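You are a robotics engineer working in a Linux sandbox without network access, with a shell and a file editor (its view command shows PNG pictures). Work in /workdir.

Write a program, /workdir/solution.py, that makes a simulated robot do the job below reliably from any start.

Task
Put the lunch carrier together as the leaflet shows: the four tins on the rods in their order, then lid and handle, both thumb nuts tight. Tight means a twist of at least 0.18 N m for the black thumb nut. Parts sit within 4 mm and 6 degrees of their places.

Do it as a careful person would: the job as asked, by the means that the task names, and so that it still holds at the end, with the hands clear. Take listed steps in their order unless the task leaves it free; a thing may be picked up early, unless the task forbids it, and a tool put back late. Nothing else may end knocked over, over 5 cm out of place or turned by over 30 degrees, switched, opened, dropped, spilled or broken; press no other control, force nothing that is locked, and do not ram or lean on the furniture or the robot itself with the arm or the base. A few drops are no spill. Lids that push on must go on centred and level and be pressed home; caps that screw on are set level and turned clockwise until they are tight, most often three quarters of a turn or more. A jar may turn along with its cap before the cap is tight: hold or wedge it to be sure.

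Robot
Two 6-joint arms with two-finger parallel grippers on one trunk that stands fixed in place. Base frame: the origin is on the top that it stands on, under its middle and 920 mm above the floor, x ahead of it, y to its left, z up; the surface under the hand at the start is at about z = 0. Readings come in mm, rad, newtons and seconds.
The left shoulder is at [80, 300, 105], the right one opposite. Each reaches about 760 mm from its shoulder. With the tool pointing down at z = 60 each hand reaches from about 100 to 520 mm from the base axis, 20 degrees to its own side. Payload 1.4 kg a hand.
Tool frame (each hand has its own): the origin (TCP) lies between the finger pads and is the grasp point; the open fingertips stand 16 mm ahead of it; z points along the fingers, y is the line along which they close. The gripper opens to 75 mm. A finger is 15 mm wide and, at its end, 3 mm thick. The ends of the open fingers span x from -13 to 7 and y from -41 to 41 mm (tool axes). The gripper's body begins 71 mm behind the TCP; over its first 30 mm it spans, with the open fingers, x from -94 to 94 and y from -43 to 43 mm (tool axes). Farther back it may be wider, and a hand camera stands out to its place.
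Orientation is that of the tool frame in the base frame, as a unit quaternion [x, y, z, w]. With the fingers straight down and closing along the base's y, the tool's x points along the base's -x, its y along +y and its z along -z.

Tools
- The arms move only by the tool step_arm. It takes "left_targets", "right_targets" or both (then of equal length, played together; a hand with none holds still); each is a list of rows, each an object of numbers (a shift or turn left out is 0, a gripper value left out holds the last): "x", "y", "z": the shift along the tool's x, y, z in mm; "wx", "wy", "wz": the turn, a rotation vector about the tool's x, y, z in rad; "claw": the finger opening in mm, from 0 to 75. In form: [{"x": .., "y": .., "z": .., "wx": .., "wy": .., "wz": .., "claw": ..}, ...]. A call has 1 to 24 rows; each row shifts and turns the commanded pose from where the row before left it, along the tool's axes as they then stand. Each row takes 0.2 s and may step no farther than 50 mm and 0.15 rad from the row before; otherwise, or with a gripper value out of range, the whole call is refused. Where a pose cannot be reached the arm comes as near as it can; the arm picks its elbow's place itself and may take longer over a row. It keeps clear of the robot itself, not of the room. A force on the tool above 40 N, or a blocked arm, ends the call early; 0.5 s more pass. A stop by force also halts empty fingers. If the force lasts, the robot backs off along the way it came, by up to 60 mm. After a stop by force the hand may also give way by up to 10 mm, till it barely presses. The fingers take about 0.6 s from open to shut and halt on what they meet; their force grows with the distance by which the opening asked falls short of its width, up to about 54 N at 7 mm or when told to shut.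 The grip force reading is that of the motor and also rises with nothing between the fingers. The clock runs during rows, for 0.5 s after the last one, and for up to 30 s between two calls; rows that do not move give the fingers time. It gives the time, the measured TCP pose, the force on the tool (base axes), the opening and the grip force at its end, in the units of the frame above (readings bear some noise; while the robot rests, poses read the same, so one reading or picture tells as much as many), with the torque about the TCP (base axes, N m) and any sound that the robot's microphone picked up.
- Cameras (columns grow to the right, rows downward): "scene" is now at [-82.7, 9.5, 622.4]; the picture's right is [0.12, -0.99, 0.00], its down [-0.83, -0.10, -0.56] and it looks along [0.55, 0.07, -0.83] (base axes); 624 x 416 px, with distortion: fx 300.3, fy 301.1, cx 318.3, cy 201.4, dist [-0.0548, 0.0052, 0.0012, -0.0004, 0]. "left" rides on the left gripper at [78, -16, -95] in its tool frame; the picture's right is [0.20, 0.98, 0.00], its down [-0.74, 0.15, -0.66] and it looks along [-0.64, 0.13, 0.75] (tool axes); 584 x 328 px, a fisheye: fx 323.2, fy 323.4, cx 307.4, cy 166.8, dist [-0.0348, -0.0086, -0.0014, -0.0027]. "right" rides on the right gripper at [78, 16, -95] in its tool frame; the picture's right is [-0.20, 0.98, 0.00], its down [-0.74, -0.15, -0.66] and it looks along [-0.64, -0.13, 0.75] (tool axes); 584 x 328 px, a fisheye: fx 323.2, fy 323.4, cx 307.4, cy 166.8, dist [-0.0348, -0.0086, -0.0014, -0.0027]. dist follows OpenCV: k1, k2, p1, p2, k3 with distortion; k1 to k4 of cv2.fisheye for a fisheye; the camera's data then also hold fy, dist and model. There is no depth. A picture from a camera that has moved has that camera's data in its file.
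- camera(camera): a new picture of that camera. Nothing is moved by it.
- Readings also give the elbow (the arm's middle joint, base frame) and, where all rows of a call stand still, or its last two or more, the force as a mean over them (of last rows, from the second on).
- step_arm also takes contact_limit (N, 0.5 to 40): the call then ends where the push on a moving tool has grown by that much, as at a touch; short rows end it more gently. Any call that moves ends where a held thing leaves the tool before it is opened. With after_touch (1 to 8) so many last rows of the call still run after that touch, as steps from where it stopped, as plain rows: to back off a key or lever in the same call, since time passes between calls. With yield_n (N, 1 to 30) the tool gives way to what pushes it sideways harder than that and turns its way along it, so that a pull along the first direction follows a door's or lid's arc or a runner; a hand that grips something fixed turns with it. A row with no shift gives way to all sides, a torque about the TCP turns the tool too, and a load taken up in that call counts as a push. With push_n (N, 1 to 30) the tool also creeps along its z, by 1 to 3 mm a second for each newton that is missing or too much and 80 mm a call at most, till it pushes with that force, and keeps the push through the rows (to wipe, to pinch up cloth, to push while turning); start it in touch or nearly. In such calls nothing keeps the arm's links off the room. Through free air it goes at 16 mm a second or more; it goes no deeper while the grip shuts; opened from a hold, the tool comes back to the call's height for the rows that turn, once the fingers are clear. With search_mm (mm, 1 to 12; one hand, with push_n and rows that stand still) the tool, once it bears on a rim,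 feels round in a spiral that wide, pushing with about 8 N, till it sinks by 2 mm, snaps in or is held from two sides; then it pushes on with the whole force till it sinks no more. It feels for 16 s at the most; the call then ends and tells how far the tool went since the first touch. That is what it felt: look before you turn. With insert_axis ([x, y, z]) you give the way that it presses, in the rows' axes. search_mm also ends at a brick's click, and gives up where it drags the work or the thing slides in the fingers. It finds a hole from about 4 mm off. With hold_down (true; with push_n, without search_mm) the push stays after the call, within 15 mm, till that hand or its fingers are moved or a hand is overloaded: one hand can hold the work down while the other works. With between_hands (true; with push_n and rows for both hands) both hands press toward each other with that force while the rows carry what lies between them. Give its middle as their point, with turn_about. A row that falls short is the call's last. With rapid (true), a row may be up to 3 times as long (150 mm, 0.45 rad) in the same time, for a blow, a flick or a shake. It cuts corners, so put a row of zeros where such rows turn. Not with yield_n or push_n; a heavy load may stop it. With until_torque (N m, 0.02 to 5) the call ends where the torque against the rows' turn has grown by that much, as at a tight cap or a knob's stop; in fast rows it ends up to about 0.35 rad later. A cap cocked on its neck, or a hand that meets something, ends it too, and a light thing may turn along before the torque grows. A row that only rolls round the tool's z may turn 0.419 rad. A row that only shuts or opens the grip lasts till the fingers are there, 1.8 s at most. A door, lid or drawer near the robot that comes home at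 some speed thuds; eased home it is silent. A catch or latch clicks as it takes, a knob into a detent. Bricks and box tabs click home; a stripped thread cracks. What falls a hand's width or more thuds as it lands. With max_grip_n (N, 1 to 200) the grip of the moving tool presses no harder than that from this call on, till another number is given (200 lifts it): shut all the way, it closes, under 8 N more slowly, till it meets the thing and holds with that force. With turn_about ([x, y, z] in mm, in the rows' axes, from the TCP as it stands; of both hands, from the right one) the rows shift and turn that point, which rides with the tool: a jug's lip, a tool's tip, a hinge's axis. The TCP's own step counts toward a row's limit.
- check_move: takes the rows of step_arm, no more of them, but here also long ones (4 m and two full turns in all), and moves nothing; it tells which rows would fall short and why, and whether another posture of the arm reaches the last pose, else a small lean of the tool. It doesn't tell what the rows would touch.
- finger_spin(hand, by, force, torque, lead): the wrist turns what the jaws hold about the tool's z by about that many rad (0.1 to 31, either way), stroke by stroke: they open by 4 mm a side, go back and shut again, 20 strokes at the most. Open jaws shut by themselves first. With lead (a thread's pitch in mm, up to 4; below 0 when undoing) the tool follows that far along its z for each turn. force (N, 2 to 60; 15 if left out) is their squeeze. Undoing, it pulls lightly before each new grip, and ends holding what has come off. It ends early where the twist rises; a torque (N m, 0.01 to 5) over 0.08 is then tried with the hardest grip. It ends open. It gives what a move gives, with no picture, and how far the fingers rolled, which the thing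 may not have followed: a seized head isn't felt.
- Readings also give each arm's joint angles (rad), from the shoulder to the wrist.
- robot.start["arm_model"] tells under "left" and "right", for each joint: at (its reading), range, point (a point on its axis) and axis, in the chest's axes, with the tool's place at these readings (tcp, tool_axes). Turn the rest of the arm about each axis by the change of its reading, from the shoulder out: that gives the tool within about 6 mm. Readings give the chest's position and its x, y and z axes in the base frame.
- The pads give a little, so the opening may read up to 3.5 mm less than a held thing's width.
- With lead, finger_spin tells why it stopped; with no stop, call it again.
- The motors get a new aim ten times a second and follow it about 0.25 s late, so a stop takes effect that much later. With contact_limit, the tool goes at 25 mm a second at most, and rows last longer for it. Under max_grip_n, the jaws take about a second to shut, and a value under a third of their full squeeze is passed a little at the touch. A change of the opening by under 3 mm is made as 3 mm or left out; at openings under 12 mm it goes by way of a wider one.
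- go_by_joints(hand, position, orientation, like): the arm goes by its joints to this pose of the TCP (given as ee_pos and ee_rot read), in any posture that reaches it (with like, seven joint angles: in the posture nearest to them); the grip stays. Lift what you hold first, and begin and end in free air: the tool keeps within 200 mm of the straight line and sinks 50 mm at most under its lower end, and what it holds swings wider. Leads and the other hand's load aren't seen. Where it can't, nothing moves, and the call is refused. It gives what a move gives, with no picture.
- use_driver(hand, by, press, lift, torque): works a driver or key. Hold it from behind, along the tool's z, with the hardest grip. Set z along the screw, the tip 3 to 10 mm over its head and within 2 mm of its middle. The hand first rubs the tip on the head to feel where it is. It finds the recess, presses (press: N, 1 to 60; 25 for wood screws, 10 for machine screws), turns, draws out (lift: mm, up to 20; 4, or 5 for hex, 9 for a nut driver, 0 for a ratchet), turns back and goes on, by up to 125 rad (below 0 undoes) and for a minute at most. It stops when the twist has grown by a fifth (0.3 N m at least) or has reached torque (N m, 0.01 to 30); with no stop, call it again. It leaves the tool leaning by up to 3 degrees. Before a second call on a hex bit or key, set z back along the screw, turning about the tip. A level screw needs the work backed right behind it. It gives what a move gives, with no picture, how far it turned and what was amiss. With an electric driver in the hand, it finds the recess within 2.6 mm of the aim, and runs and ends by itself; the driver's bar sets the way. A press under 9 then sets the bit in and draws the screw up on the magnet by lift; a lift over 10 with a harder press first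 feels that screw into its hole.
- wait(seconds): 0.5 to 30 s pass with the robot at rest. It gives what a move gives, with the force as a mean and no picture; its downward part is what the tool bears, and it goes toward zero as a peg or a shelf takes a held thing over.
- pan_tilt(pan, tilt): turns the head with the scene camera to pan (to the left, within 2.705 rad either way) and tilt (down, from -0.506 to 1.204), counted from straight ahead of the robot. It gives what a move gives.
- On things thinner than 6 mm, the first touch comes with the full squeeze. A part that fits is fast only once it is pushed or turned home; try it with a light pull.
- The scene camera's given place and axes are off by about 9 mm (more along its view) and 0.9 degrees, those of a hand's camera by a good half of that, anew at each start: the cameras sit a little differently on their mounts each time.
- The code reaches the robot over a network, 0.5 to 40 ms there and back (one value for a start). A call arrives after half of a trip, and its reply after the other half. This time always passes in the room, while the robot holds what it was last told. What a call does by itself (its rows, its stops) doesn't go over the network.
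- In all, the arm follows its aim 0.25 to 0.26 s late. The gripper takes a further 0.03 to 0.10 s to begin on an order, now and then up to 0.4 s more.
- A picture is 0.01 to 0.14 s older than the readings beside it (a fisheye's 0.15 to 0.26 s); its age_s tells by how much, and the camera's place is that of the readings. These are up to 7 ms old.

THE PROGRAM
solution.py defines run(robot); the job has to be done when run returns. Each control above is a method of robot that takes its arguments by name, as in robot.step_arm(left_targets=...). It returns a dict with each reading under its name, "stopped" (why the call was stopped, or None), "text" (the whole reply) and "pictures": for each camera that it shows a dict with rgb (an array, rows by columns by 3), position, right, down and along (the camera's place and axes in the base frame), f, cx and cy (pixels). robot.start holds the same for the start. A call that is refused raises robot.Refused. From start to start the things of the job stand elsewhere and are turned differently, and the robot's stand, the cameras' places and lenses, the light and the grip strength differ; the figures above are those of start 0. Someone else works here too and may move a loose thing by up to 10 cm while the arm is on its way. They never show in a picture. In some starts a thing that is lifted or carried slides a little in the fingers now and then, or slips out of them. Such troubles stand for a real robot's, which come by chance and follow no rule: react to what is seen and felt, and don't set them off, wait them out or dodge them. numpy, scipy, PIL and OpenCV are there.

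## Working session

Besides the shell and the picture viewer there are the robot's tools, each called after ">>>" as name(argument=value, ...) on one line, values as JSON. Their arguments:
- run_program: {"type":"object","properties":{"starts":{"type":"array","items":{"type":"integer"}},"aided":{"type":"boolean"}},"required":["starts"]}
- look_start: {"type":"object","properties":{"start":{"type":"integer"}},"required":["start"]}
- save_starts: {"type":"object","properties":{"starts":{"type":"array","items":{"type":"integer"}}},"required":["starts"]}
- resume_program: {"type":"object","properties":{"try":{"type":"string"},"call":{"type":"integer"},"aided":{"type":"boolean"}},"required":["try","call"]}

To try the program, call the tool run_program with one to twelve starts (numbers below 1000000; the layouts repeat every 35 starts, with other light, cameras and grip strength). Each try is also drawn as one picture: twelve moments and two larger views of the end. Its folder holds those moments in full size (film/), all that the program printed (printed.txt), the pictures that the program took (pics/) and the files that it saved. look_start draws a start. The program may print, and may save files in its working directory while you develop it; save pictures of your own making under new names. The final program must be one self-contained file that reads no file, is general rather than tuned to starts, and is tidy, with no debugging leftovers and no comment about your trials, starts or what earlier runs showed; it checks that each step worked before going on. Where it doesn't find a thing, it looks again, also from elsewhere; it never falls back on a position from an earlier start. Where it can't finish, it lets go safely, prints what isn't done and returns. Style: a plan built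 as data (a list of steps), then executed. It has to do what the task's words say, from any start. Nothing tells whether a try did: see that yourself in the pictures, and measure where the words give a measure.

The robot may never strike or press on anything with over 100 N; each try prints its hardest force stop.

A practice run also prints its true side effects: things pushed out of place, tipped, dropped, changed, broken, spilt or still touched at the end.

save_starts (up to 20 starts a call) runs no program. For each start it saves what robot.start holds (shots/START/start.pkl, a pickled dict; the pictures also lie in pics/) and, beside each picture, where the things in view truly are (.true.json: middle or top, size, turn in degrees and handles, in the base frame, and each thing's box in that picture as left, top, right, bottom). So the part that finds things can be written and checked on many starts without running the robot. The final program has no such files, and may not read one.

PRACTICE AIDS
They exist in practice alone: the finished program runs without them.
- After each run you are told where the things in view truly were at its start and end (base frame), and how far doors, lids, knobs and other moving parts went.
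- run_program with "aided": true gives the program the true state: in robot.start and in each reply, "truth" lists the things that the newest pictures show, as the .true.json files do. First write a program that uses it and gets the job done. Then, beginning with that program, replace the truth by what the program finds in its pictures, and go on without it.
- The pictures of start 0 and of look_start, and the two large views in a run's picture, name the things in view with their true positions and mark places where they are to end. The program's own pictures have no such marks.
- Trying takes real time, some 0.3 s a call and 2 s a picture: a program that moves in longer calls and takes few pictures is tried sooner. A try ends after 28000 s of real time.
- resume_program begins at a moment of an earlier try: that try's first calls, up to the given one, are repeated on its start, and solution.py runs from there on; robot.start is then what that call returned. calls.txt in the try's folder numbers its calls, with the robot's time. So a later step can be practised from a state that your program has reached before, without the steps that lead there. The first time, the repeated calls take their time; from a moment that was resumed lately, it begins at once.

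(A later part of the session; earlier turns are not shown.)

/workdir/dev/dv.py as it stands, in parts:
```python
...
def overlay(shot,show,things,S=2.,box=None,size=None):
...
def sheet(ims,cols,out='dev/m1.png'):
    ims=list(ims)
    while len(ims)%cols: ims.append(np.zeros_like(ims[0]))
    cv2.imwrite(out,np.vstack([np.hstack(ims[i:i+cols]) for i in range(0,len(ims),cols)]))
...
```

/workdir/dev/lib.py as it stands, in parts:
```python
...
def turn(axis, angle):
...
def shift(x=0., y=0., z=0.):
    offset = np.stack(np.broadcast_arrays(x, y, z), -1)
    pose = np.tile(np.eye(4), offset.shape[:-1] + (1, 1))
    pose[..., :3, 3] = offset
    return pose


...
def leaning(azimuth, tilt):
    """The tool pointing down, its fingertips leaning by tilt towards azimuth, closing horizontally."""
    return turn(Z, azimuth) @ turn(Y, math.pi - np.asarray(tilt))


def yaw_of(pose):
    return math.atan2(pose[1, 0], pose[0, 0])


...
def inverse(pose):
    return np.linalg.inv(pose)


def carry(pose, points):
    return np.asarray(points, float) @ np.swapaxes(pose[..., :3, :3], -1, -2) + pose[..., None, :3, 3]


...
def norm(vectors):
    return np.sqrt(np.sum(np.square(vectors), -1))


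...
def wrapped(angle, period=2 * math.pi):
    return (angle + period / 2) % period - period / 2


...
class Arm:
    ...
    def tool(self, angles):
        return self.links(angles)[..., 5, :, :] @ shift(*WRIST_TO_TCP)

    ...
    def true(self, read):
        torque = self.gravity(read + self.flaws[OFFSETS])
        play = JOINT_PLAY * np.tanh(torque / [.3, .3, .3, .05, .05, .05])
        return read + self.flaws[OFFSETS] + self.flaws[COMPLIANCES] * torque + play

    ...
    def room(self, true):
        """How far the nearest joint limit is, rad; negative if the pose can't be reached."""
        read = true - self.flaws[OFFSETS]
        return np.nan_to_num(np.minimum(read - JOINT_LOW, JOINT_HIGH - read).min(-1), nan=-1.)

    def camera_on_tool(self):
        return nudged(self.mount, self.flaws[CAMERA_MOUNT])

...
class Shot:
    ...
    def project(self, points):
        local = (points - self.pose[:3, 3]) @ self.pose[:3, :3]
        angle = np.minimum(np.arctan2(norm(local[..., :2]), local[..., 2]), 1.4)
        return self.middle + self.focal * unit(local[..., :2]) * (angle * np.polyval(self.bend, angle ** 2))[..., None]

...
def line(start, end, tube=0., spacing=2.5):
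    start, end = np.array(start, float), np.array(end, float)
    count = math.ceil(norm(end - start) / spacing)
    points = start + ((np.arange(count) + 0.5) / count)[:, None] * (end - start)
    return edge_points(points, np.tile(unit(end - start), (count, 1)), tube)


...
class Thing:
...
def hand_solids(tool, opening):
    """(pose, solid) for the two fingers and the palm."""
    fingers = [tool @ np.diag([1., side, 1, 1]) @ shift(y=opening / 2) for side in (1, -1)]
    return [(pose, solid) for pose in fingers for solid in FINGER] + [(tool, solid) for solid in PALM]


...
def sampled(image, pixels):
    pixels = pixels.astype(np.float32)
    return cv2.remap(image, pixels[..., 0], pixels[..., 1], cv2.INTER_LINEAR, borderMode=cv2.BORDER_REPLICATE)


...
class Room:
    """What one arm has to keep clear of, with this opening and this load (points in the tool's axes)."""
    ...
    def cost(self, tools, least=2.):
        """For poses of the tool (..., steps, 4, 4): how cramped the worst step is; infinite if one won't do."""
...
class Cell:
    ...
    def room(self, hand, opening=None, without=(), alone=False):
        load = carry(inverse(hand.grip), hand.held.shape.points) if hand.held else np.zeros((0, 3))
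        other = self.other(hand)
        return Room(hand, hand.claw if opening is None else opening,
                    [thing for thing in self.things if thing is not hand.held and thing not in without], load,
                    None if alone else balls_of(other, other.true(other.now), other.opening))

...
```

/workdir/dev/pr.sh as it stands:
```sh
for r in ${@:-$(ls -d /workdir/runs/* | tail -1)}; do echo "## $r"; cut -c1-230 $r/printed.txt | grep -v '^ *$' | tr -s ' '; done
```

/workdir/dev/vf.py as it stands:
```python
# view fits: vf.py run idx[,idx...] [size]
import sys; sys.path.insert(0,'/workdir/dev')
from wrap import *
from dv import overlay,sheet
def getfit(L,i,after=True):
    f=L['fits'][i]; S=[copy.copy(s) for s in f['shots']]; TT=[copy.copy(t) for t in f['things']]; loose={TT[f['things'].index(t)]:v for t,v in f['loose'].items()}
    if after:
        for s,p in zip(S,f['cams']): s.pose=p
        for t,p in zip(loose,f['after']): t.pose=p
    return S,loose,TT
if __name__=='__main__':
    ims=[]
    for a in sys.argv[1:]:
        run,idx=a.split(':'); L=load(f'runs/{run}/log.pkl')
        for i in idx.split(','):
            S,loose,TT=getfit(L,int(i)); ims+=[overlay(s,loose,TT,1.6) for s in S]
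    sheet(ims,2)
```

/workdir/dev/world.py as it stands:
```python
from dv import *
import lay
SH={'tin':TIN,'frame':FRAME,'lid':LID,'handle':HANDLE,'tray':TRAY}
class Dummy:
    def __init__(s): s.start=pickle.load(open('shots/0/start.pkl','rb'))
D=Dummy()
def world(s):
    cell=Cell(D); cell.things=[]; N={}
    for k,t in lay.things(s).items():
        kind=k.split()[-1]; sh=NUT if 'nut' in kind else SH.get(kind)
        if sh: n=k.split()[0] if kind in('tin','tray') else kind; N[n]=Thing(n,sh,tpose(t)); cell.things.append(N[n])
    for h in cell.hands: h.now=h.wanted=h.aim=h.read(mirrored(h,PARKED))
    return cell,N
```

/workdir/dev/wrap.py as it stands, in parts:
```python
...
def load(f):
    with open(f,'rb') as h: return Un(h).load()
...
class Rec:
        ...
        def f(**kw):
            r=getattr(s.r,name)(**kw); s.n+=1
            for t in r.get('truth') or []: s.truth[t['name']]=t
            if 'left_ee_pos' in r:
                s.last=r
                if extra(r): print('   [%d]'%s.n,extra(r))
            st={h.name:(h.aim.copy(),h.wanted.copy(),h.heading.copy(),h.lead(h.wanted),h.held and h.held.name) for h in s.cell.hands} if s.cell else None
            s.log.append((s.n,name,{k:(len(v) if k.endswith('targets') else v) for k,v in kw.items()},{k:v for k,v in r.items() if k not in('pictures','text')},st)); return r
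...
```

>>> run_program(starts=[5], aided=true)

```text
start 5: the program ran to its end; ended at 828 s after 427 calls; force stops 0; side effects: none; picture: runs/015_start5/film.png
truly, at the start (base frame, mm): lunch carrier frame middle [355.0, 94.0, 111.0], turned -6.0 degrees; blue bean tin middle [500.0, 483.0, 30.0], turned -84.0 degrees; white rice tin middle [271.0, -277.0, 30.0], turned -102.0 degrees; red stew tin middle [284.0, 464.0, 30.0], turned -87.0 degrees; green salad tin middle [403.0, 344.0, 30.0], turned -85.0 degrees; lunch carrier lid middle [448.0, -306.0, 20.0], turned -96.0 degrees; carrying handle middle [460.0, -141.0, 36.0], turned -9.0 degrees; black thumb nut middle [324.0, -105.0, 13.0], turned 81.0 degrees; black thumb nut middle [265.0, -154.0, 13.0], turned 81.0 degrees; carrier parts tray middle [379.0, -234.0, 7.0], turned -99.0 degrees; food tin tray middle [398.0, 409.0, 7.0], turned -85.0 degrees; leaflet middle [780.0, -171.0, 133.0], turned -92.0 degrees
truly, at the end (base frame, mm): lunch carrier frame middle [356.0, 94.0, 111.0], turned -8.0 degrees; blue bean tin middle [356.0, 94.0, 32.0], turned 171.0 degrees; white rice tin middle [357.0, 94.0, 79.0], turned -8.0 degrees; red stew tin middle [357.0, 94.0, 126.0], turned 173.0 degrees; green salad tin middle [357.0, 95.0, 173.0], turned 172.0 degrees; lunch carrier lid middle [355.0, 95.0, 210.0], turned -8.0 degrees; carrying handle middle [356.0, 95.0, 240.0], turned -8.0 degrees; black thumb nut middle [324.0, -105.0, 13.0], turned 81.0 degrees; black thumb nut middle [265.0, -154.0, 13.0], turned 81.0 degrees; food tin tray middle [398.0, 409.0, 7.0], turned -85.0 degrees; carrier parts tray middle [379.0, -234.0, 7.0], turned -99.0 degrees
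 yaw 171.48 tilt 0.00) moved [ 0.   0.  -0.3] [-0.9 -0.1  0.3] sup 0.63 0.51 
   fit#44 [425] handle (367.3 84.6 209.7 yaw 171.36 tilt 0.13) moved [-0.1  0.1  0.2] [ 2.4 -2.3 -0.1] sup 0.69 0.74 
   fit#45 [427] handle (367.1 84.3 209.7 yaw 171.12 tilt 0.41) moved [-0.2  0.2 -0.2] [-0.3 -0.2  0. ] sup 0.72 0.72 
== checkpoint 427 handle t=828 real=1161
   rel (-2.2 0.4 206.6 yaw -0.38 tilt 0.46)
```

```bash
cd /workdir; bash dev/pr.sh
```

```text
## /workdir/runs/015_start5
== checkpoint 64 survey t=134 real=151
blue tin (516.8 472.6 4.1 yaw 95.42 tilt 0.00)
white tin (274.3 -284.9 4.3 yaw 76.99 tilt 0.00)
red tin (300.7 456.9 4.5 yaw 91.93 tilt 0.00)
green tin (418.0 334.9 4.2 yaw 93.80 tilt 0.00)
lid (451.5 -316.9 4.0 yaw 82.83 tilt 0.00)
frame (365.3 84.9 0.3 yaw 172.77 tilt 0.00)
handle (465.6 -151.6 3.9 yaw 169.76 tilt 0.00)
first nut (330.4 -113.7 3.8 yaw -0.00 tilt 0.00)
second nut (270.8 -161.8 4.0 yaw -0.00 tilt 0.00)
tray (382.9 -242.6 -0.2 yaw 79.75 tilt 0.00)
tray (413.1 400.8 -0.1 yaw 93.94 tilt 0.00)
 fit#0 [66] blue tin (516.4 472.0 4.8 yaw 95.39 tilt 0.20) moved [ 0.2 -0.1 -0. ] [-0.3 -0.6 0.6] sup 0.64 0.51 
 fit#1 [69] blue tin (515.6 472.4 4.6 yaw 95.45 tilt 0.20) moved [-0. 0.1 0.1] [-0.9 0.4 -0.5] sup 0.64 0.49 
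 fit#2 [85] blue tin (367.7 86.5 236.0 yaw -5.12 tilt 1.07) moved [0.9 0. 1.6] [ 1. 0.7 -0.1] sup 0.59 0.61 [-2.8 -4.2 43.1 -2.9 1.4 43.5]
 fit#2 [85] frame (364.7 84.9 1.4 yaw 172.86 tilt 0.00) moved [0. 0. 0.1] [-0.6 -0.1 1.1] sup 0.80 0.74 
 fit#3 [94] blue tin (364.5 83.1 200.2 yaw -7.57 tilt 0.21) moved [-0. -0.2 -0.2] [ 0.6 -1.5 -0. ] sup 0.63 0.57 [1.1 2.5 7.6 1.1 1.3 7.1]
 fit#3 [94] frame (365.7 84.9 1.5 yaw 172.85 tilt 0.00) moved [ 0. 0. -0.] [1. 0.1 0.1] sup 0.80 0.76 
 fit#4 [107] blue tin (366.0 85.5 178.8 yaw -7.30 tilt 0.09) moved [ 0. 0. -0.1] [-0.2 0.3 0.1] sup 0.65 0.54 [ -0.1 -0.3 -13.6 -0.1 -0.6 -13.8]
 fit#4 [107] frame (365.7 85.0 1.2 yaw 172.81 tilt 0.00) moved [ 0. 0. -0.] [-0. 0.1 -0.4] sup 0.71 0.79 
 fit#5 [118] blue tin (364.7 84.8 7.8 yaw -10.38 tilt 0.50) moved [-0.1 0.5 -3.3] [-0.8 0.9 0.6] sup 0.51 0.29 
 fit#6 [120] blue tin (365.5 85.0 7.6 yaw -10.41 tilt 0.77) moved [-0.1 0.2 -0. ] [ 0.9 0.2 -0.3] sup 0.56 0.42 
== checkpoint 120 blue tin t=273 real=322
 rel (-0.6 -0.4 6.1 yaw 176.83 tilt 0.75)
 fit#7 [124] white tin (273.0 -280.1 3.4 yaw 76.27 tilt 0.34) moved [ 0.3 0.2 -0.7] [-1.3 4.8 -0.8] sup 0.58 0.61 
 fit#8 [127] white tin (273.2 -280.3 3.4 yaw 76.36 tilt 0.48) moved [0.1 0.1 0.1] [ 0.3 -0.4 0.1] sup 0.56 0.59 
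 fit#9 [140] white tin (123.3 -23.0 0.2 yaw 139.30 tilt 0.45) moved [-0.5 -0. 4.7] [-5.3 1.5 0.2] sup 0.45 0.27 
 fit#10 [142] white tin (122.5 -22.3 -0.7 yaw 139.16 tilt 0.45) moved [ 0.1 -0. -0.1] [-0.7 0.8 -0.9] sup 0.49 0.24 
 fit#11 [147] white tin (123.8 -24.4 -0.6 yaw 137.76 tilt 0.51) moved [-0.1 0. -1.4] [ 1.9 -2.6 1. ] sup 0.64 0.13 
 fit#12 [150] white tin (123.5 -24.8 -0.1 yaw 137.24 tilt 0.61) moved [-0.1 0.1 -0.5] [-0.4 -0.3 0. ] sup 0.62 0.16 
 fit#13 [166] white tin (368.1 80.7 239.5 yaw 170.89 tilt 1.09) moved [ 0.3 -0.4 -1.9] [ 3.3 -3.9 0.9] sup 0.63 0.64 [-3.8 3.4 44.1 -3.7 6. 47. ]
 fit#13 [166] frame (364.5 85.8 2.7 yaw 171.85 tilt 0.00) moved [-0. 0. -1.] [-1.2 0.8 1.5] sup 0.61 0.66 
 fit#14 [177] white tin (365.5 85.6 201.5 yaw 172.00 tilt 0.11) moved [ 0.1 -0.1 0. ] [ 0.9 -0.3 0.4] sup 0.64 0.58 [-0.4 0.4 6.8 -0.4 -0.3 7. ]
 fit#14 [177] frame (365.1 85.8 3.3 yaw 171.75 tilt 0.00) moved [-0. 0. -0.1] [0.6 0. 0.6] sup 0.61 0.64 
 fit#15 [189] white tin (364.5 86.0 178.2 yaw 171.56 tilt 0.59) moved [0.5 0.2 0.2] [ 0.1 0.7 -0.3] sup 0.67 0.60 [ 0.1 -0.7 -15. 0.1 0.3 -15.8]
 fit#15 [189] frame (364.7 85.5 2.3 yaw 171.92 tilt 0.00) moved [0. 0. 0.2] [-0.3 -0.3 -1. ] sup 0.54 0.68 
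 fit#16 [200] white tin (366.9 82.2 53.9 yaw 172.02 tilt 0.28) moved [-0.1 -0.3 0.7] [ 0.8 -1.4 -1.4] sup 0.60 0.58 
 fit#17 [202] white tin (367.3 82.5 53.7 yaw 172.42 tilt 0.47) moved [ 0. -0.2 0.4] [0.3 0.4 0.1] sup 0.61 0.48 
== checkpoint 202 white tin t=430 real=539
 rel (-3.0 2.1 51.2 yaw 0.51 tilt 0.52)
 fit#18 [205] red tin (300.2 457.3 4.9 yaw 92.56 tilt 0.18) moved [-0. -0.2 0.6] [-0.6 0.4 0.4] sup 0.67 0.53 
 fit#19 [208] red tin (299.7 457.1 5.5 yaw 92.51 tilt 0.18) moved [-0.1 0.1 -0.1] [-0.5 -0.2 0.4] sup 0.66 0.46 
 fit#20 [223] red tin (367.6 83.5 239.0 yaw -5.00 tilt 0.28) moved [0. 0.3 3.8] [ 3.7 -1.2 0.2] sup 0.65 0.57 [-2.6 -4. 45.3 -2.9 5.7 45.3]
 fit#20 [223] frame (365.1 84.9 2.4 yaw 171.50 tilt 0.00) moved [ 0. 0. -0.4] [ 0.3 -0.5 0.1] sup 0.61 0.62 
 fit#21 [233] red tin (364.2 85.2 199.6 yaw -8.31 tilt 0.58) moved [0.4 0.1 0.4] [ 0. -0.5 -0.8] sup 0.65 0.56 [ 1. -0.2 5.6 1. 0.2 6.3]
 fit#21 [233] frame (365.2 84.7 2.4 yaw 171.56 tilt 0.00) moved [ 0. -0. 0.1] [ 0.2 -0.2 -0. ] sup 0.59 0.68 
 fit#22 [244] red tin (365.5 83.9 180.8 yaw -9.05 tilt 0.42) moved [ 0.1 -0.2 -0.8] [ 0.4 -0.1 -0.3] sup 0.65 0.55 [ -0. 1.5 -12.4 -0.1 -0.3 -13.2]
 fit#22 [244] frame (365.4 84.7 2.4 yaw 171.60 tilt 0.00) moved [ 0. -0. 0.] [ 0.2 -0. -0. ] sup 0.59 0.66 
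 fit#23 [253] red tin (367.7 81.0 100.4 yaw -7.61 tilt 0.50) moved [-0.5 -0.2 0.4] [ 1.4 -2.6 -1.9] sup 0.60 0.32 
 fit#24 [255] red tin (368.0 80.5 100.0 yaw -6.87 tilt 0.72) moved [-0.1 -0.1 0.7] [ 0.3 -0.4 -0. ] sup 0.62 0.38 
== checkpoint 255 red tin t=528 real=693
 rel (-2.7 4.0 97.5 yaw -178.47 tilt 0.71)
 fit#25 [257] green tin (420.0 336.5 3.8 yaw 94.88 tilt 0.51) moved [ 0.5 -0.1 1.1] [ 2. 1.6 -0.5] sup 0.56 0.40 
 fit#26 [260] green tin (419.5 335.9 4.1 yaw 95.30 tilt 0.65) moved [ 0.1 -0. 0.4] [-0.5 -0.8 0.3] sup 0.60 0.56 
 fit#27 [278] green tin (369.6 86.1 236.1 yaw -7.92 tilt 2.12) moved [ 1.2 -1.6 0.5] [ 4.4 -0.1 -0.3] sup 0.61 0.61 [-3.7 -2. 43.8 -3.8 -0.6 40.5]
 fit#27 [278] frame (365.0 84.5 2.7 yaw 171.58 tilt 0.00) moved [ 0. 0. -0.] [-0.4 -0.2 0.3] sup 0.59 0.69 
 fit#28 [287] green tin (365.1 84.2 199.1 yaw -9.15 tilt 0.24) moved [ 0.1 0.1 -0.8] [-0.3 -1.3 -0.7] sup 0.62 0.61 [ 0.5 1.8 5.1 0.5 -0.1 4.9]
 fit#28 [287] frame (365.7 84.9 2.9 yaw 171.50 tilt 0.00) moved [ 0. -0. -0.1] [0.7 0.4 0.2] sup 0.55 0.74 
 fit#29 [304] green tin (365.1 86.4 182.6 yaw -8.50 tilt 0.19) moved [-0.1 0.3 -0.1] [-0.5 0.4 0.4] sup 0.65 0.58 [ 0.1 -0.7 -11.4 0.1 -1.1 -10.8]
 fit#29 [304] frame (365.2 85.4 2.4 yaw 171.62 tilt 0.00) moved [-0. 0. 0.1] [-0.5 0.6 -0.4] sup 0.60 0.75 
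 fit#30 [313] green tin (367.0 82.7 148.1 yaw -7.64 tilt 0.45) moved [-0.2 -0.4 1. ] [ 1. -2.6 -1.3] sup 0.58 0.50 
 fit#31 [315] green tin (367.8 82.6 147.3 yaw -6.92 tilt 0.72) moved [-0.1 -0.2 0.7] [ 0.7 -0. -0.5] sup 0.61 0.47 
== checkpoint 315 green tin t=631 real=870
 rel (-3.3 2.0 144.2 yaw -178.53 tilt 0.76)
 fit#32 [318] lid (451.5 -316.1 4.3 yaw 82.94 tilt 0.21) moved [-0. -0.2 0.1] [0. 0.8 0.3] sup 0.76 0.68 
 fit#33 [321] lid (451.7 -317.0 4.6 yaw 82.85 tilt 0.36) moved [-0. -0.1 -0.1] [ 0.1 -0.9 0. ] sup 0.71 0.66 
 fit#34 [337] lid (364.6 86.8 240.2 yaw 171.13 tilt 0.55) moved [-0.1 -0.2 -0.4] [-1.1 0.2 -1.1] sup 0.56 0.48 [ 0.5 -1.9 21.1 0.5 -1.7 22. ]
 fit#34 [337] frame (364.8 84.9 2.7 yaw 171.23 tilt 0.00) moved [ 0. 0. -0.4] [-0.4 -0.6 0.3] sup 0.69 0.62 
 fit#35 [346] lid (363.9 85.7 226.8 yaw 171.93 tilt 0.85) moved [-0.6 0.8 0.3] [-0.6 1.3 -1. ] sup 0.55 0.51 [ 1.4 0.2 8.9 1.4 -1.8 7.3]
 fit#35 [346] frame (365.3 84.7 2.7 yaw 171.23 tilt 0.00) moved [-0. 0. -0.] [ 0.5 -0.1 0. ] sup 0.69 0.59 
 fit#36 [359] lid (364.9 84.1 204.2 yaw 170.91 tilt 0.37) moved [ 0.3 -0.5 -0.2] [ 0.1 -0.9 0.5] sup 0.58 0.45 [ -0.3 -0.1 -15.2 -0.3 0.8 -14.4]
 fit#36 [359] frame (364.6 84.4 2.9 yaw 171.23 tilt 0.00) moved [0. 0. 0.] [-0.6 -0.3 0.2] sup 0.65 0.59 
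 fit#37 [368] lid (365.1 85.6 196.4 yaw 171.20 tilt 0.35) moved [ 0.3 -0.2 -0. ] [ 0.6 -0.9 0.5] sup 0.57 0.55 
 fit#38 [370] lid (365.5 85.7 196.3 yaw 171.15 tilt 0.60) moved [ 0.2 -0.1 -0. ] [ 0.4 0. -0.4] sup 0.70 0.53 
== checkpoint 370 lid t=737 real=1016
 rel (-0.9 -1.3 193.3 yaw -0.08 tilt 0.61)
 fit#39 [372] handle (466.1 -152.6 4.8 yaw 169.71 tilt 0.26) moved [-0.2 0.1 -0. ] [ 0.4 -1. 0.9] sup 0.83 0.72 
 fit#40 [375] handle (465.7 -152.0 4.7 yaw 169.86 tilt 0.36) moved [-0. 0.1 0.1] [-0.3 0.8 -0.3] sup 0.82 0.72 
 fit#41 [391] handle (365.5 82.8 237.7 yaw 169.61 tilt 1.33) moved [-1.3 0.4 -0.8] [ 0.2 -0.6 -0.6] sup 0.72 0.66 [-0.8 -1.5 12.9 -0.7 4.3 13.1]
 fit#41 [391] frame (365.0 84.3 2.7 yaw 171.70 tilt 0.00) moved [ 0. -0. 0.5] [ 0.4 -0.1 -0.3] sup 0.64 0.56 
 fit#42 [399] handle (364.6 85.8 231.6 yaw 171.81 tilt 0.39) moved [ 0.3 -0. 0.2] [-0.3 1.2 0.2] sup 0.69 0.69 [ 1.2 -0.6 6.9 1.2 -0.8 7.1]
 fit#42 [399] frame (365.7 85.0 2.6 yaw 171.74 tilt 0.00) moved [-0. -0. 0.] [ 0.7 0.7 -0.1] sup 0.60 0.56 
 fit#43 [418] handle (365.2 85.4 210.3 yaw 172.04 tilt 0.37) moved [-0.3 0.1 0. ] [ 0.3 -0.8 -0.6] sup 0.79 0.60 [ -0.3 0.2 -14.1 -0.3 -1.4 -14.9]
 fit#43 [418] frame (364.9 84.9 2.8 yaw 171.48 tilt 0.00) moved [ 0. 0. -0.3] [-0.9 -0.1 0.3] sup 0.63 0.51 
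 fit#44 [425] handle (367.3 84.6 209.7 yaw 171.36 tilt 0.13) moved [-0.1 0.1 0.2] [ 2.4 -2.3 -0.1] sup 0.69 0.74 
 fit#45 [427] handle (367.1 84.3 209.7 yaw 171.12 tilt 0.41) moved [-0.2 0.2 -0.2] [-0.3 -0.2 0. ] sup 0.72 0.72 
== checkpoint 427 handle t=828 real=1161
 rel (-2.2 0.4 206.6 yaw -0.38 tilt 0.46)
```

View /workdir/runs/015_start5/film.png

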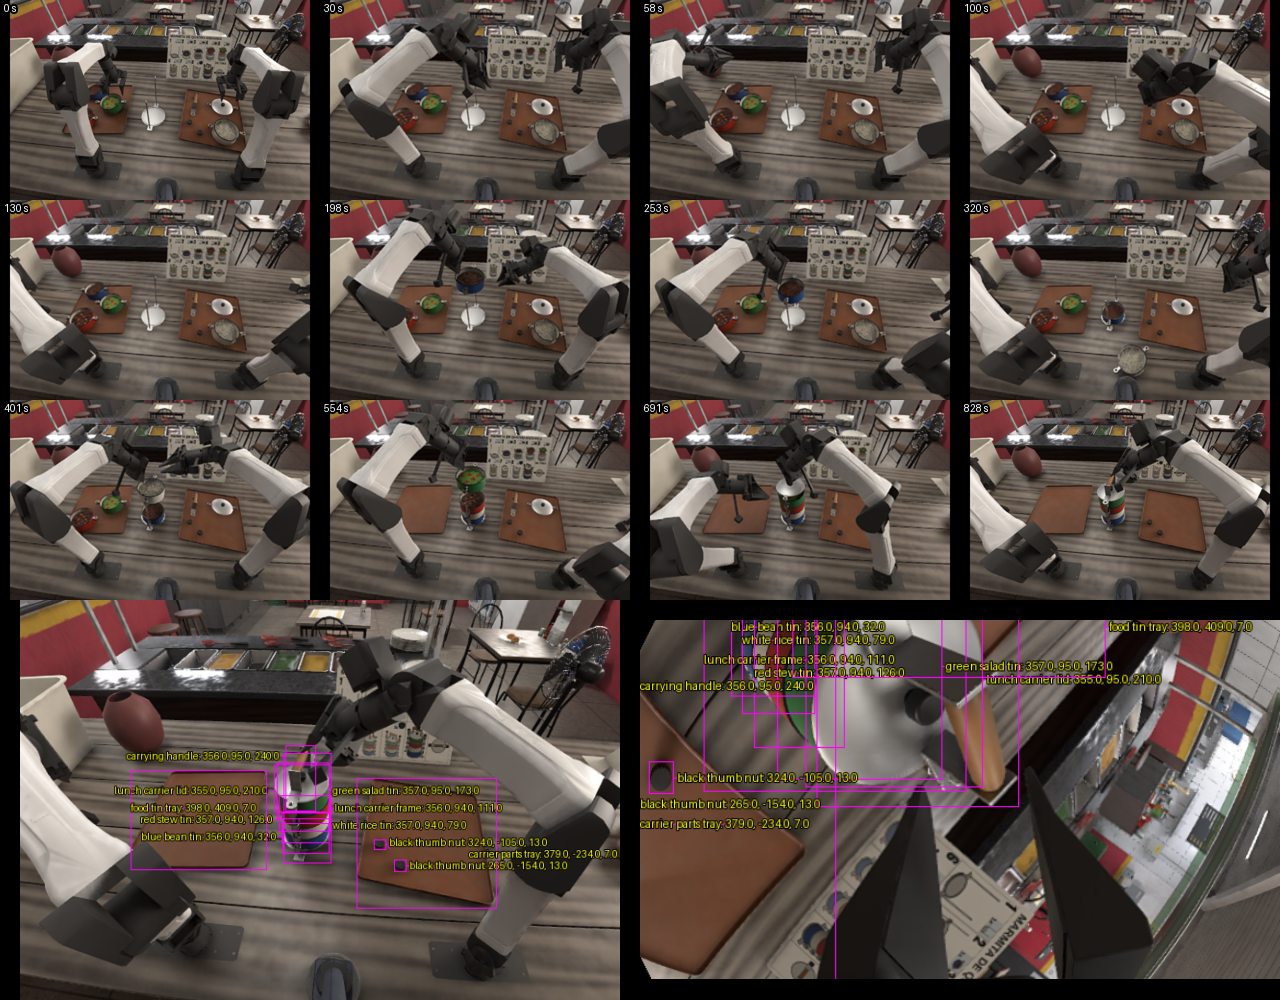

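```bash
cd /workdir && cat > dev/t26.py <<'E'
from vf import *
L=load('runs/015_start5/log.pkl'); ims=[]
for i in (35,42):
    S,loose,TT=getfit(L,i)
    for s in S[:3]:
        o=[a for a in s.postures if a is not s.arm][0]; q,op=s.postures[o]; T=o.tool(o.true(q)); P=carry(T,[[-20,0,-30]]); uv=s.project(P)[0]; d=norm(P[0]-s.pose[:3,3]); r=95*323/d
        im=overlay(s,[],TT,box=(*uv,r),size=640); f=lambda p:(s.project(p)-uv+r)*320/r
        for pose,so in hand_solids(T,op)[:5]:
            cv2.polylines(im,[cv2.convexHull(f(carry(pose,so.points)).round().astype(np.int32))],True,(0,255,255))
        print(carry(inverse(T),[s.pose[:3,3]])); ims.append(cv2.convertScaleAbs(im,alpha=1.6))
sheet(ims,3)
E
python3 dev/t26.py
```

```text
[[-213.97  124.61   77.24]]
[[ 10.42 235.11 -15.78]]
[[  76.42  166.48 -129.28]]
[[151.36  98.34 -42.48]]
[[150.31  96.17  82.35]]
[[ 13.13  99.98 158.98]]
```

View /workdir/dev/m1.png

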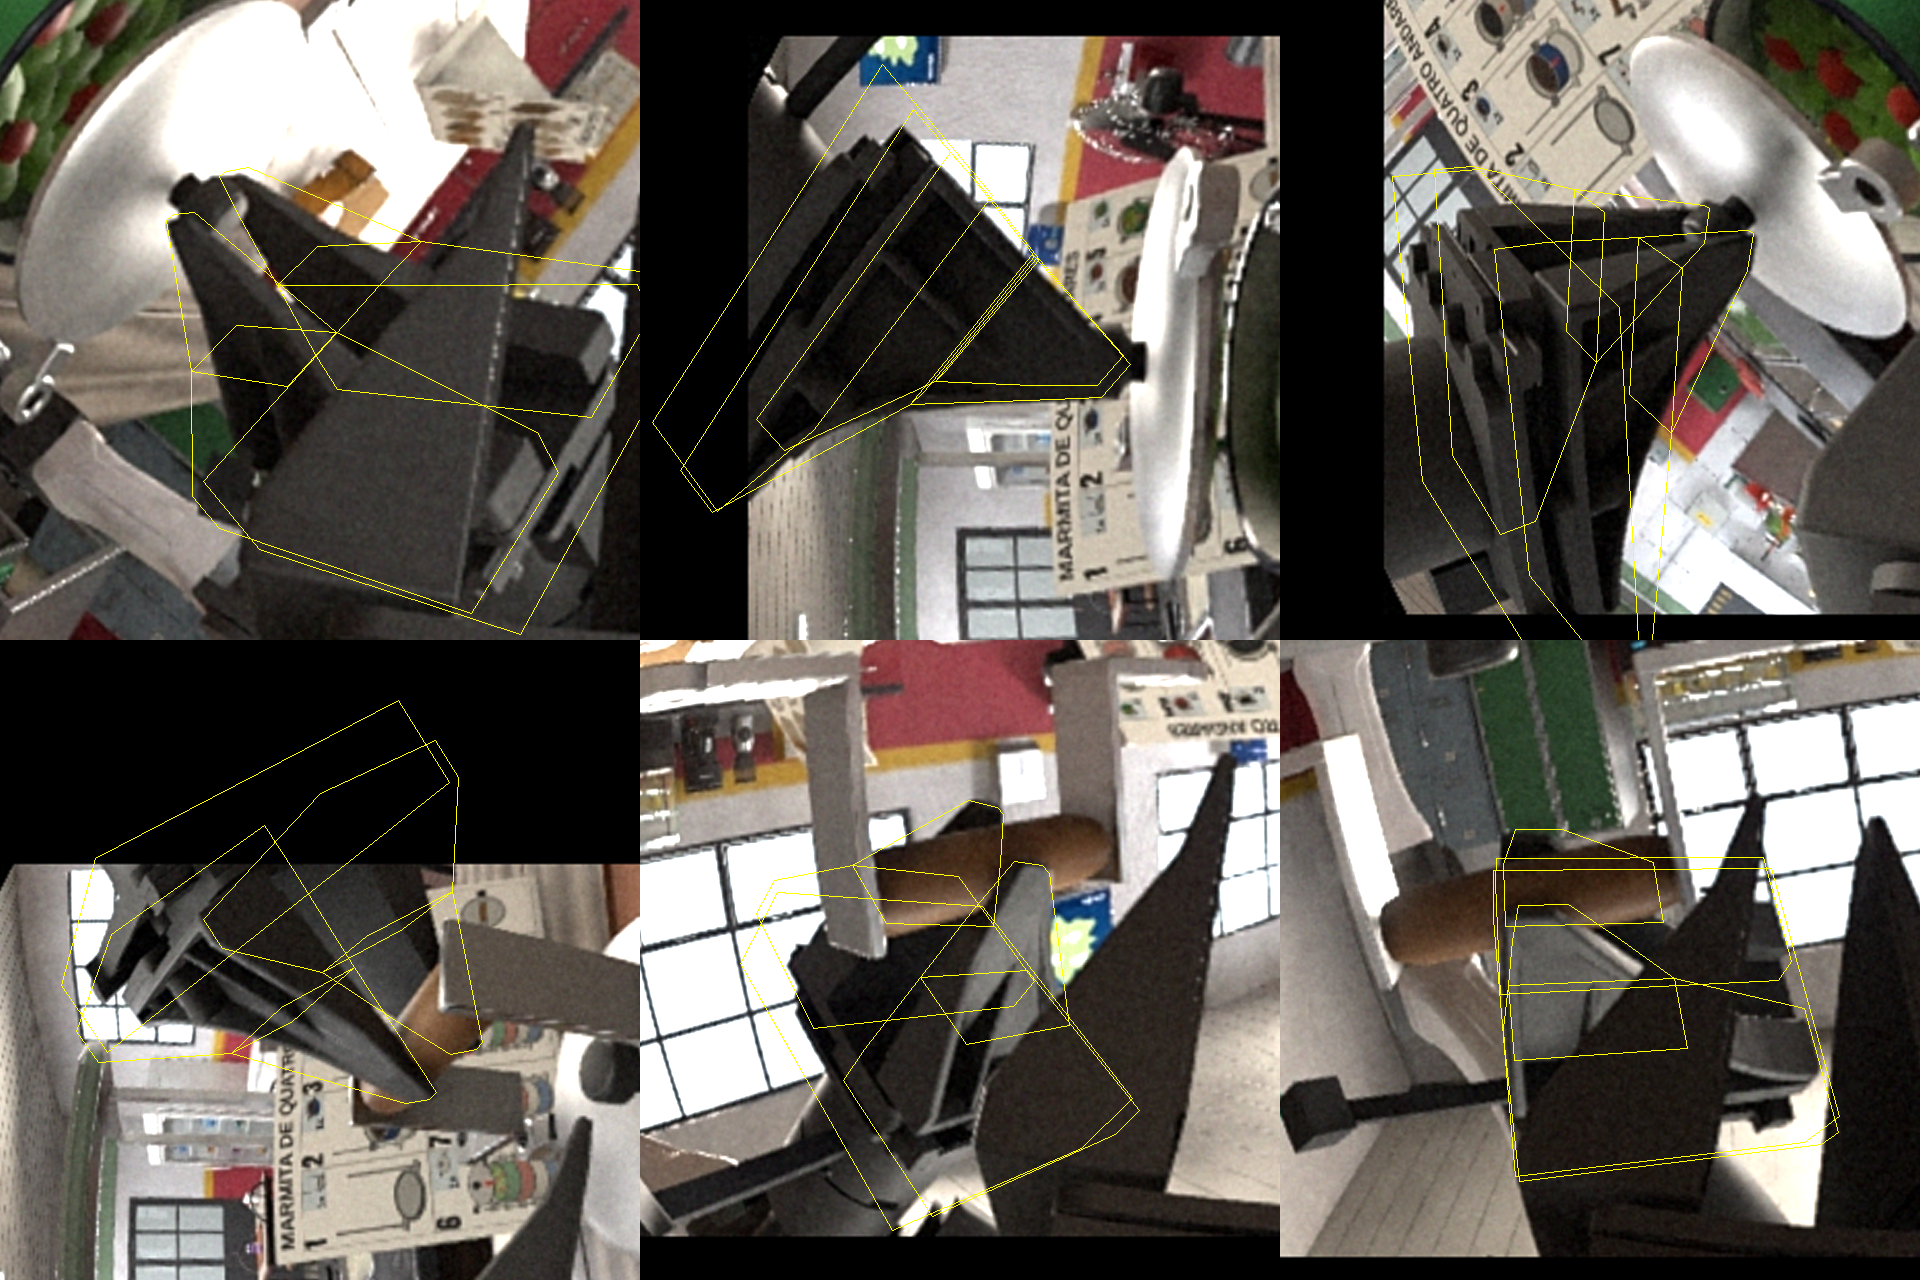

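```bash
cd /workdir && cat > dev/t27.py <<'E'
from world import *
SE=dict(blue=6,white=53,red=100,green=147,lid=194.5,handle=208.5)
AZ=np.arange(0,360,5)*DEG; TI=np.arange(15,96,5)*DEG
def runs(ok):
    if ok.all(): return 72,0
    k=np.argmin(ok); o=np.roll(ok,-k); best=(0,0); n=0
    for i,v in enumerate(o):
        n=n+1 if v else 0
        if n>best[0]: best=(n,(i-n+1+k)%72)
    return best
def window(cell,h,N,side,least=4,dy=0):
    F=N['frame'].pose@turn(Z,dy*DEG)
    things=[Thing(n,N[n].shape,F@shift(z=z)) for n,z in SE.items() if n in('green','red','lid','handle')]+[Thing('nut',NUT,F@shift(-80*side,0,216))]
    p=carry(F,[[80*side,0,0]])[0]; room=Room(h,37,things); ok=[]
    for z in (229,235):
        T=shift(p[0],p[1],z)@leaning(AZ[None,:]+0*TI[:,None],TI[:,None]+0*AZ)@shift(z=-9)
        ok.append(np.isfinite(room.cost(T[:,:,None],least)))
    ok=ok[0]&ok[1]; r=[runs(o) for o in ok]; i=max(range(len(r)),key=lambda i:r[i][0])
    return max(0,r[i][0]-1)*5,int(TI[i]/DEG+.5),r[i][1]*5
if __name__=='__main__':
  for s in range(35):
    cell,N=world(s); F=N['frame'].pose; o=[]
    for side in sorted((1,-1),key=lambda g:norm(carry(F,[[80*g,0,0]])[0,:2]-[60,300])):
        o.append(' '.join('%s %3d(t%2d)'%(h.name[0],*window(cell,h,N,side)[:2]) for h in cell.hands))
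    print('%2d (%3.0f %3.0f %4.0f)'%(s,*F[:2,3],wrapped(yaw_of(F),math.pi)/DEG),' | '.join(o))
E
python3 dev/t27.py
```

```text
 0 (407 195   31) l  85(t65) r 135(t85) | l  20(t85) r   0(t15)
 1 (359 202  -85) l  50(t60) r   5(t95) | l  25(t75) r 115(t80)
 2 (397  87  -90) l  85(t75) r  20(t95) | l  25(t75) r 110(t80)
 3 (400  87   29) l  85(t85) r 130(t75) | l  30(t80) r   0(t95)
 4 (422 159   -3) l 115(t65) r  95(t85) | l   0(t15) r  25(t95)
 5 (355  94   -6) l  95(t60) r  90(t80) | l   0(t80) r  30(t85)
 6 (420  72  -17) l 125(t70) r  85(t80) | l   0(t15) r  35(t85)
 7 (406 222   40) l  75(t65) r 130(t90) | l  20(t75) r   0(t15)
 8 (358 242  -39) l  65(t45) r  50(t95) | l   0(t25) r  60(t90)
 9 (395 152   70) l  55(t75) r   0(t15) | l  50(t75) r 130(t70)
10 (345 215   85) l  40(t60) r   0(t15) | l  35(t75) r 130(t85)
11 (396  92   88) l  80(t75) r  15(t95) | l  30(t85) r 115(t85)
12 (347 106   11) l  80(t60) r 110(t85) | l  15(t85) r  20(t90)
13 (412 109   -6) l 115(t65) r  95(t80) | l   0(t15) r  30(t90)
14 (354  83   86) l  75(t70) r  10(t85) | l  25(t80) r 115(t80)
15 (346 119    8) l  75(t55) r 105(t80) | l  10(t80) r  20(t85)
16 (403  74  -83) l  95(t85) r  25(t95) | l  20(t80) r 100(t80)
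17 (413 123   -9) l 120(t65) r  95(t85) | l   0(t15) r  35(t90)
18 (295  42  -90) l  80(t60) r   5(t75) | l  10(t75) r 110(t75)
19 (288 254    0) l  30(t30) r  75(t90) | l  15(t20) r  15(t90)
20 (285 223  -14) l  40(t30) r  65(t85) | l  15(t20) r  45(t90)
21 (437 118   -4) l 120(t75) r 100(t85) | l   0(t85) r  25(t90)
22 (375 124   -1) l  95(t60) r  95(t80) | l   0(t80) r  30(t95)
23 (438  47  -79) l 105(t85) r  30(t85) | l  20(t90) r  90(t80)
24 (432 107  -88) l  85(t85) r  20(t90) | l  30(t80) r 110(t85)
25 (415 161   21) l  90(t65) r 125(t85) | l  15(t85) r   0(t90)
26 (343  71  -76) l  95(t65) r  25(t90) | l  10(t85) r 100(t85)
27 (336  95    8) l  75(t60) r 100(t80) | l  10(t75) r  20(t85)
28 (401 122  -13) l 120(t65) r  90(t85) | l   0(t15) r  35(t85)
29 (352 190  -80) l  55(t55) r  15(t95) | l  20(t75) r 110(t80)
30 (385  96  -90) l  80(t70) r  15(t90) | l  25(t75) r 110(t75)
31 (406 149   89) l  70(t75) r  10(t90) | l  35(t85) r 120(t85)
32 (378  61  -16) l 120(t70) r  85(t80) | l   0(t15) r  35(t85)
33 (391 105  -27) l 120(t50) r  70(t80) | l   0(t15) r  50(t85)
34 (354 215  -90) l  45(t60) r   0(t15) | l  30(t75) r 125(t85)
```

```bash
cd /workdir && cat > dev/t28.py <<'E'
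from vf import *
L=load('runs/015_start5/log.pkl'); ims=[]
S=[s for i in (2,13,20,27,34,41) for s in getfit(L,i)[0][:3]]
for name in ('left','right'):
    SS=[s for s in S if s.arm.name==name]; s=copy.copy(SS[0]); op=s.postures[s.arm][1]; print(name,len(SS),op)
    mx=np.percentile([x.rgb.astype(np.float32) for x in SS],85,axis=0); s.pose=s.arm.camera_on_tool()
    y,z=np.meshgrid(np.arange(-60,60,.125),np.arange(25,-75,-.125)); P=np.dstack([np.full_like(y,7.),y,z])
    im=sampled(mx,s.project(P))[:,:,::-1]; im=cv2.convertScaleAbs(im,alpha=2)
    for v in range(-60,60,10): cv2.line(im,((v+60)*8,0),((v+60)*8,800),(0,200,200)); cv2.putText(im,str(v),((v+60)*8,12),0,.5,(0,0,255))
    for v in range(20,-75,-10): cv2.line(im,(0,(25-v)*8),(960,(25-v)*8),(0,200,200)); cv2.putText(im,str(v),(0,(25-v)*8),0,.5,(0,0,255))
    ims.append(im)
sheet(ims,2)
E
python3 dev/t28.py
```

```text
left 6 19.1
right 12 19.8
```

View /workdir/dev/m1.png

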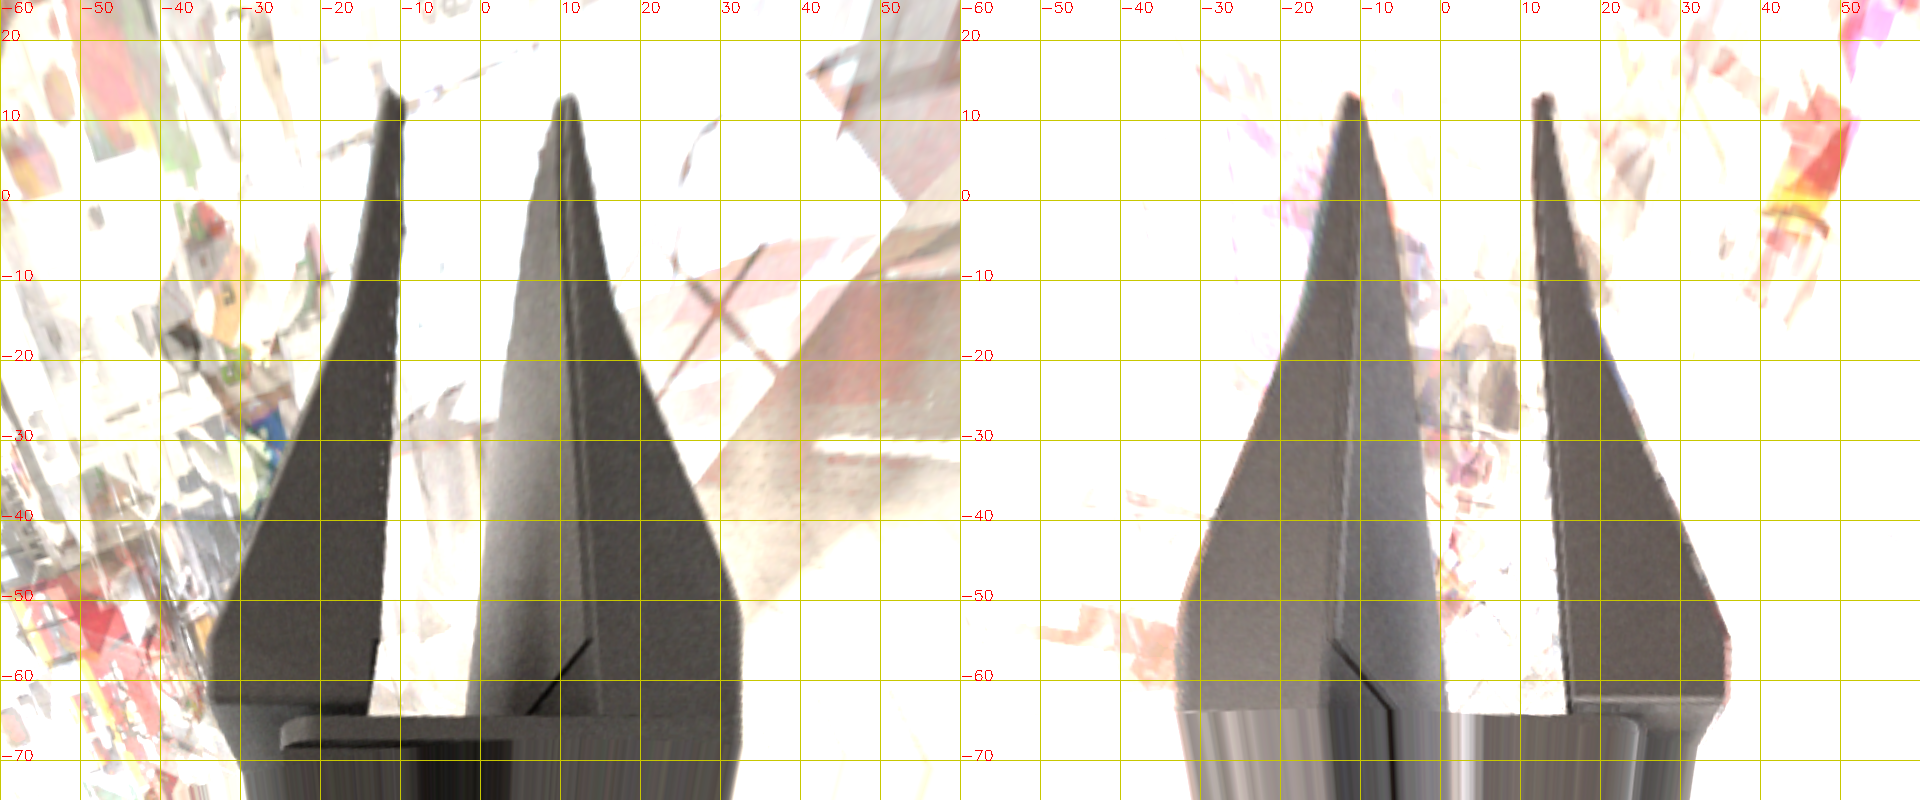

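```bash
cd /workdir && cat > dev/t29.py <<'E'
from vf import *
L=load('runs/015_start5/log.pkl'); ims=[]
S=[s for i,f in enumerate(L['fits']) if len(f['shots'])==4 for s in getfit(L,i)[0][:3]]
xs,ys,zs=np.arange(-110,41,2.),np.arange(-20,61,2.),np.arange(-110,25,2.); P=np.stack(np.meshgrid(xs,ys,zs,indexing='ij'),-1)
ims=[]
for side in (1,-1):
    votes=np.zeros(P.shape[:3]); seen=votes.copy()
    for s in S:
        o=[a for a in s.postures if a is not s.arm][0]; q,op=s.postures[o]; T=o.tool(o.true(q))
        im=cv2.GaussianBlur(s.rgb,(0,0),.7).astype(np.float32); bg=((im.mean(2)>140)|((np.ptp(im,axis=2)>14)&(np.ptp(im,axis=2)>.25*im.mean(2)))).astype(np.float32); bg=cv2.erode(bg,np.ones((3,3)))
        Q=(P+[0,op/2,0])*[1,side*o.side,1]; uv=s.project(carry(T,Q.reshape(-1,3))).reshape(len(xs),-1,2)
        ins=((uv>0)&(uv<[583,327])).all(-1); v=sampled(bg,uv)*ins
        # things in front count as background too, so only use views' majority
        votes+=v.reshape(votes.shape); seen+=ins.reshape(votes.shape)
    r=votes/(seen+1)
    row=[]
    for z in (0,-10,-20,-30,-40,-50,-60,-70):
        k=np.argmin(abs(zs-z)); im=cv2.resize(np.clip(r[:,:,k]*900,0,255).astype(np.uint8),None,fx=6,fy=6,interpolation=0); im=cv2.cvtColor(im,8)
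        for y in range(0,60,10): cv2.line(im,((y+20)*3+3,0),((y+20)*3+3,999),(0,180,180))
        for x in range(-100,40,20): cv2.line(im,(0,(x+110)*3+3),(999,(x+110)*3+3),(0,180,180)); cv2.putText(im,str(x),(0,(x+110)*3),0,.4,(0,0,255))
        cv2.putText(im,'z%d'%z,(150,20),0,.6,(255,0,0),2); row.append(im)
    ims+=row
sheet(ims,8)
E
python3 dev/t29.py
```

```text
(no output)
```

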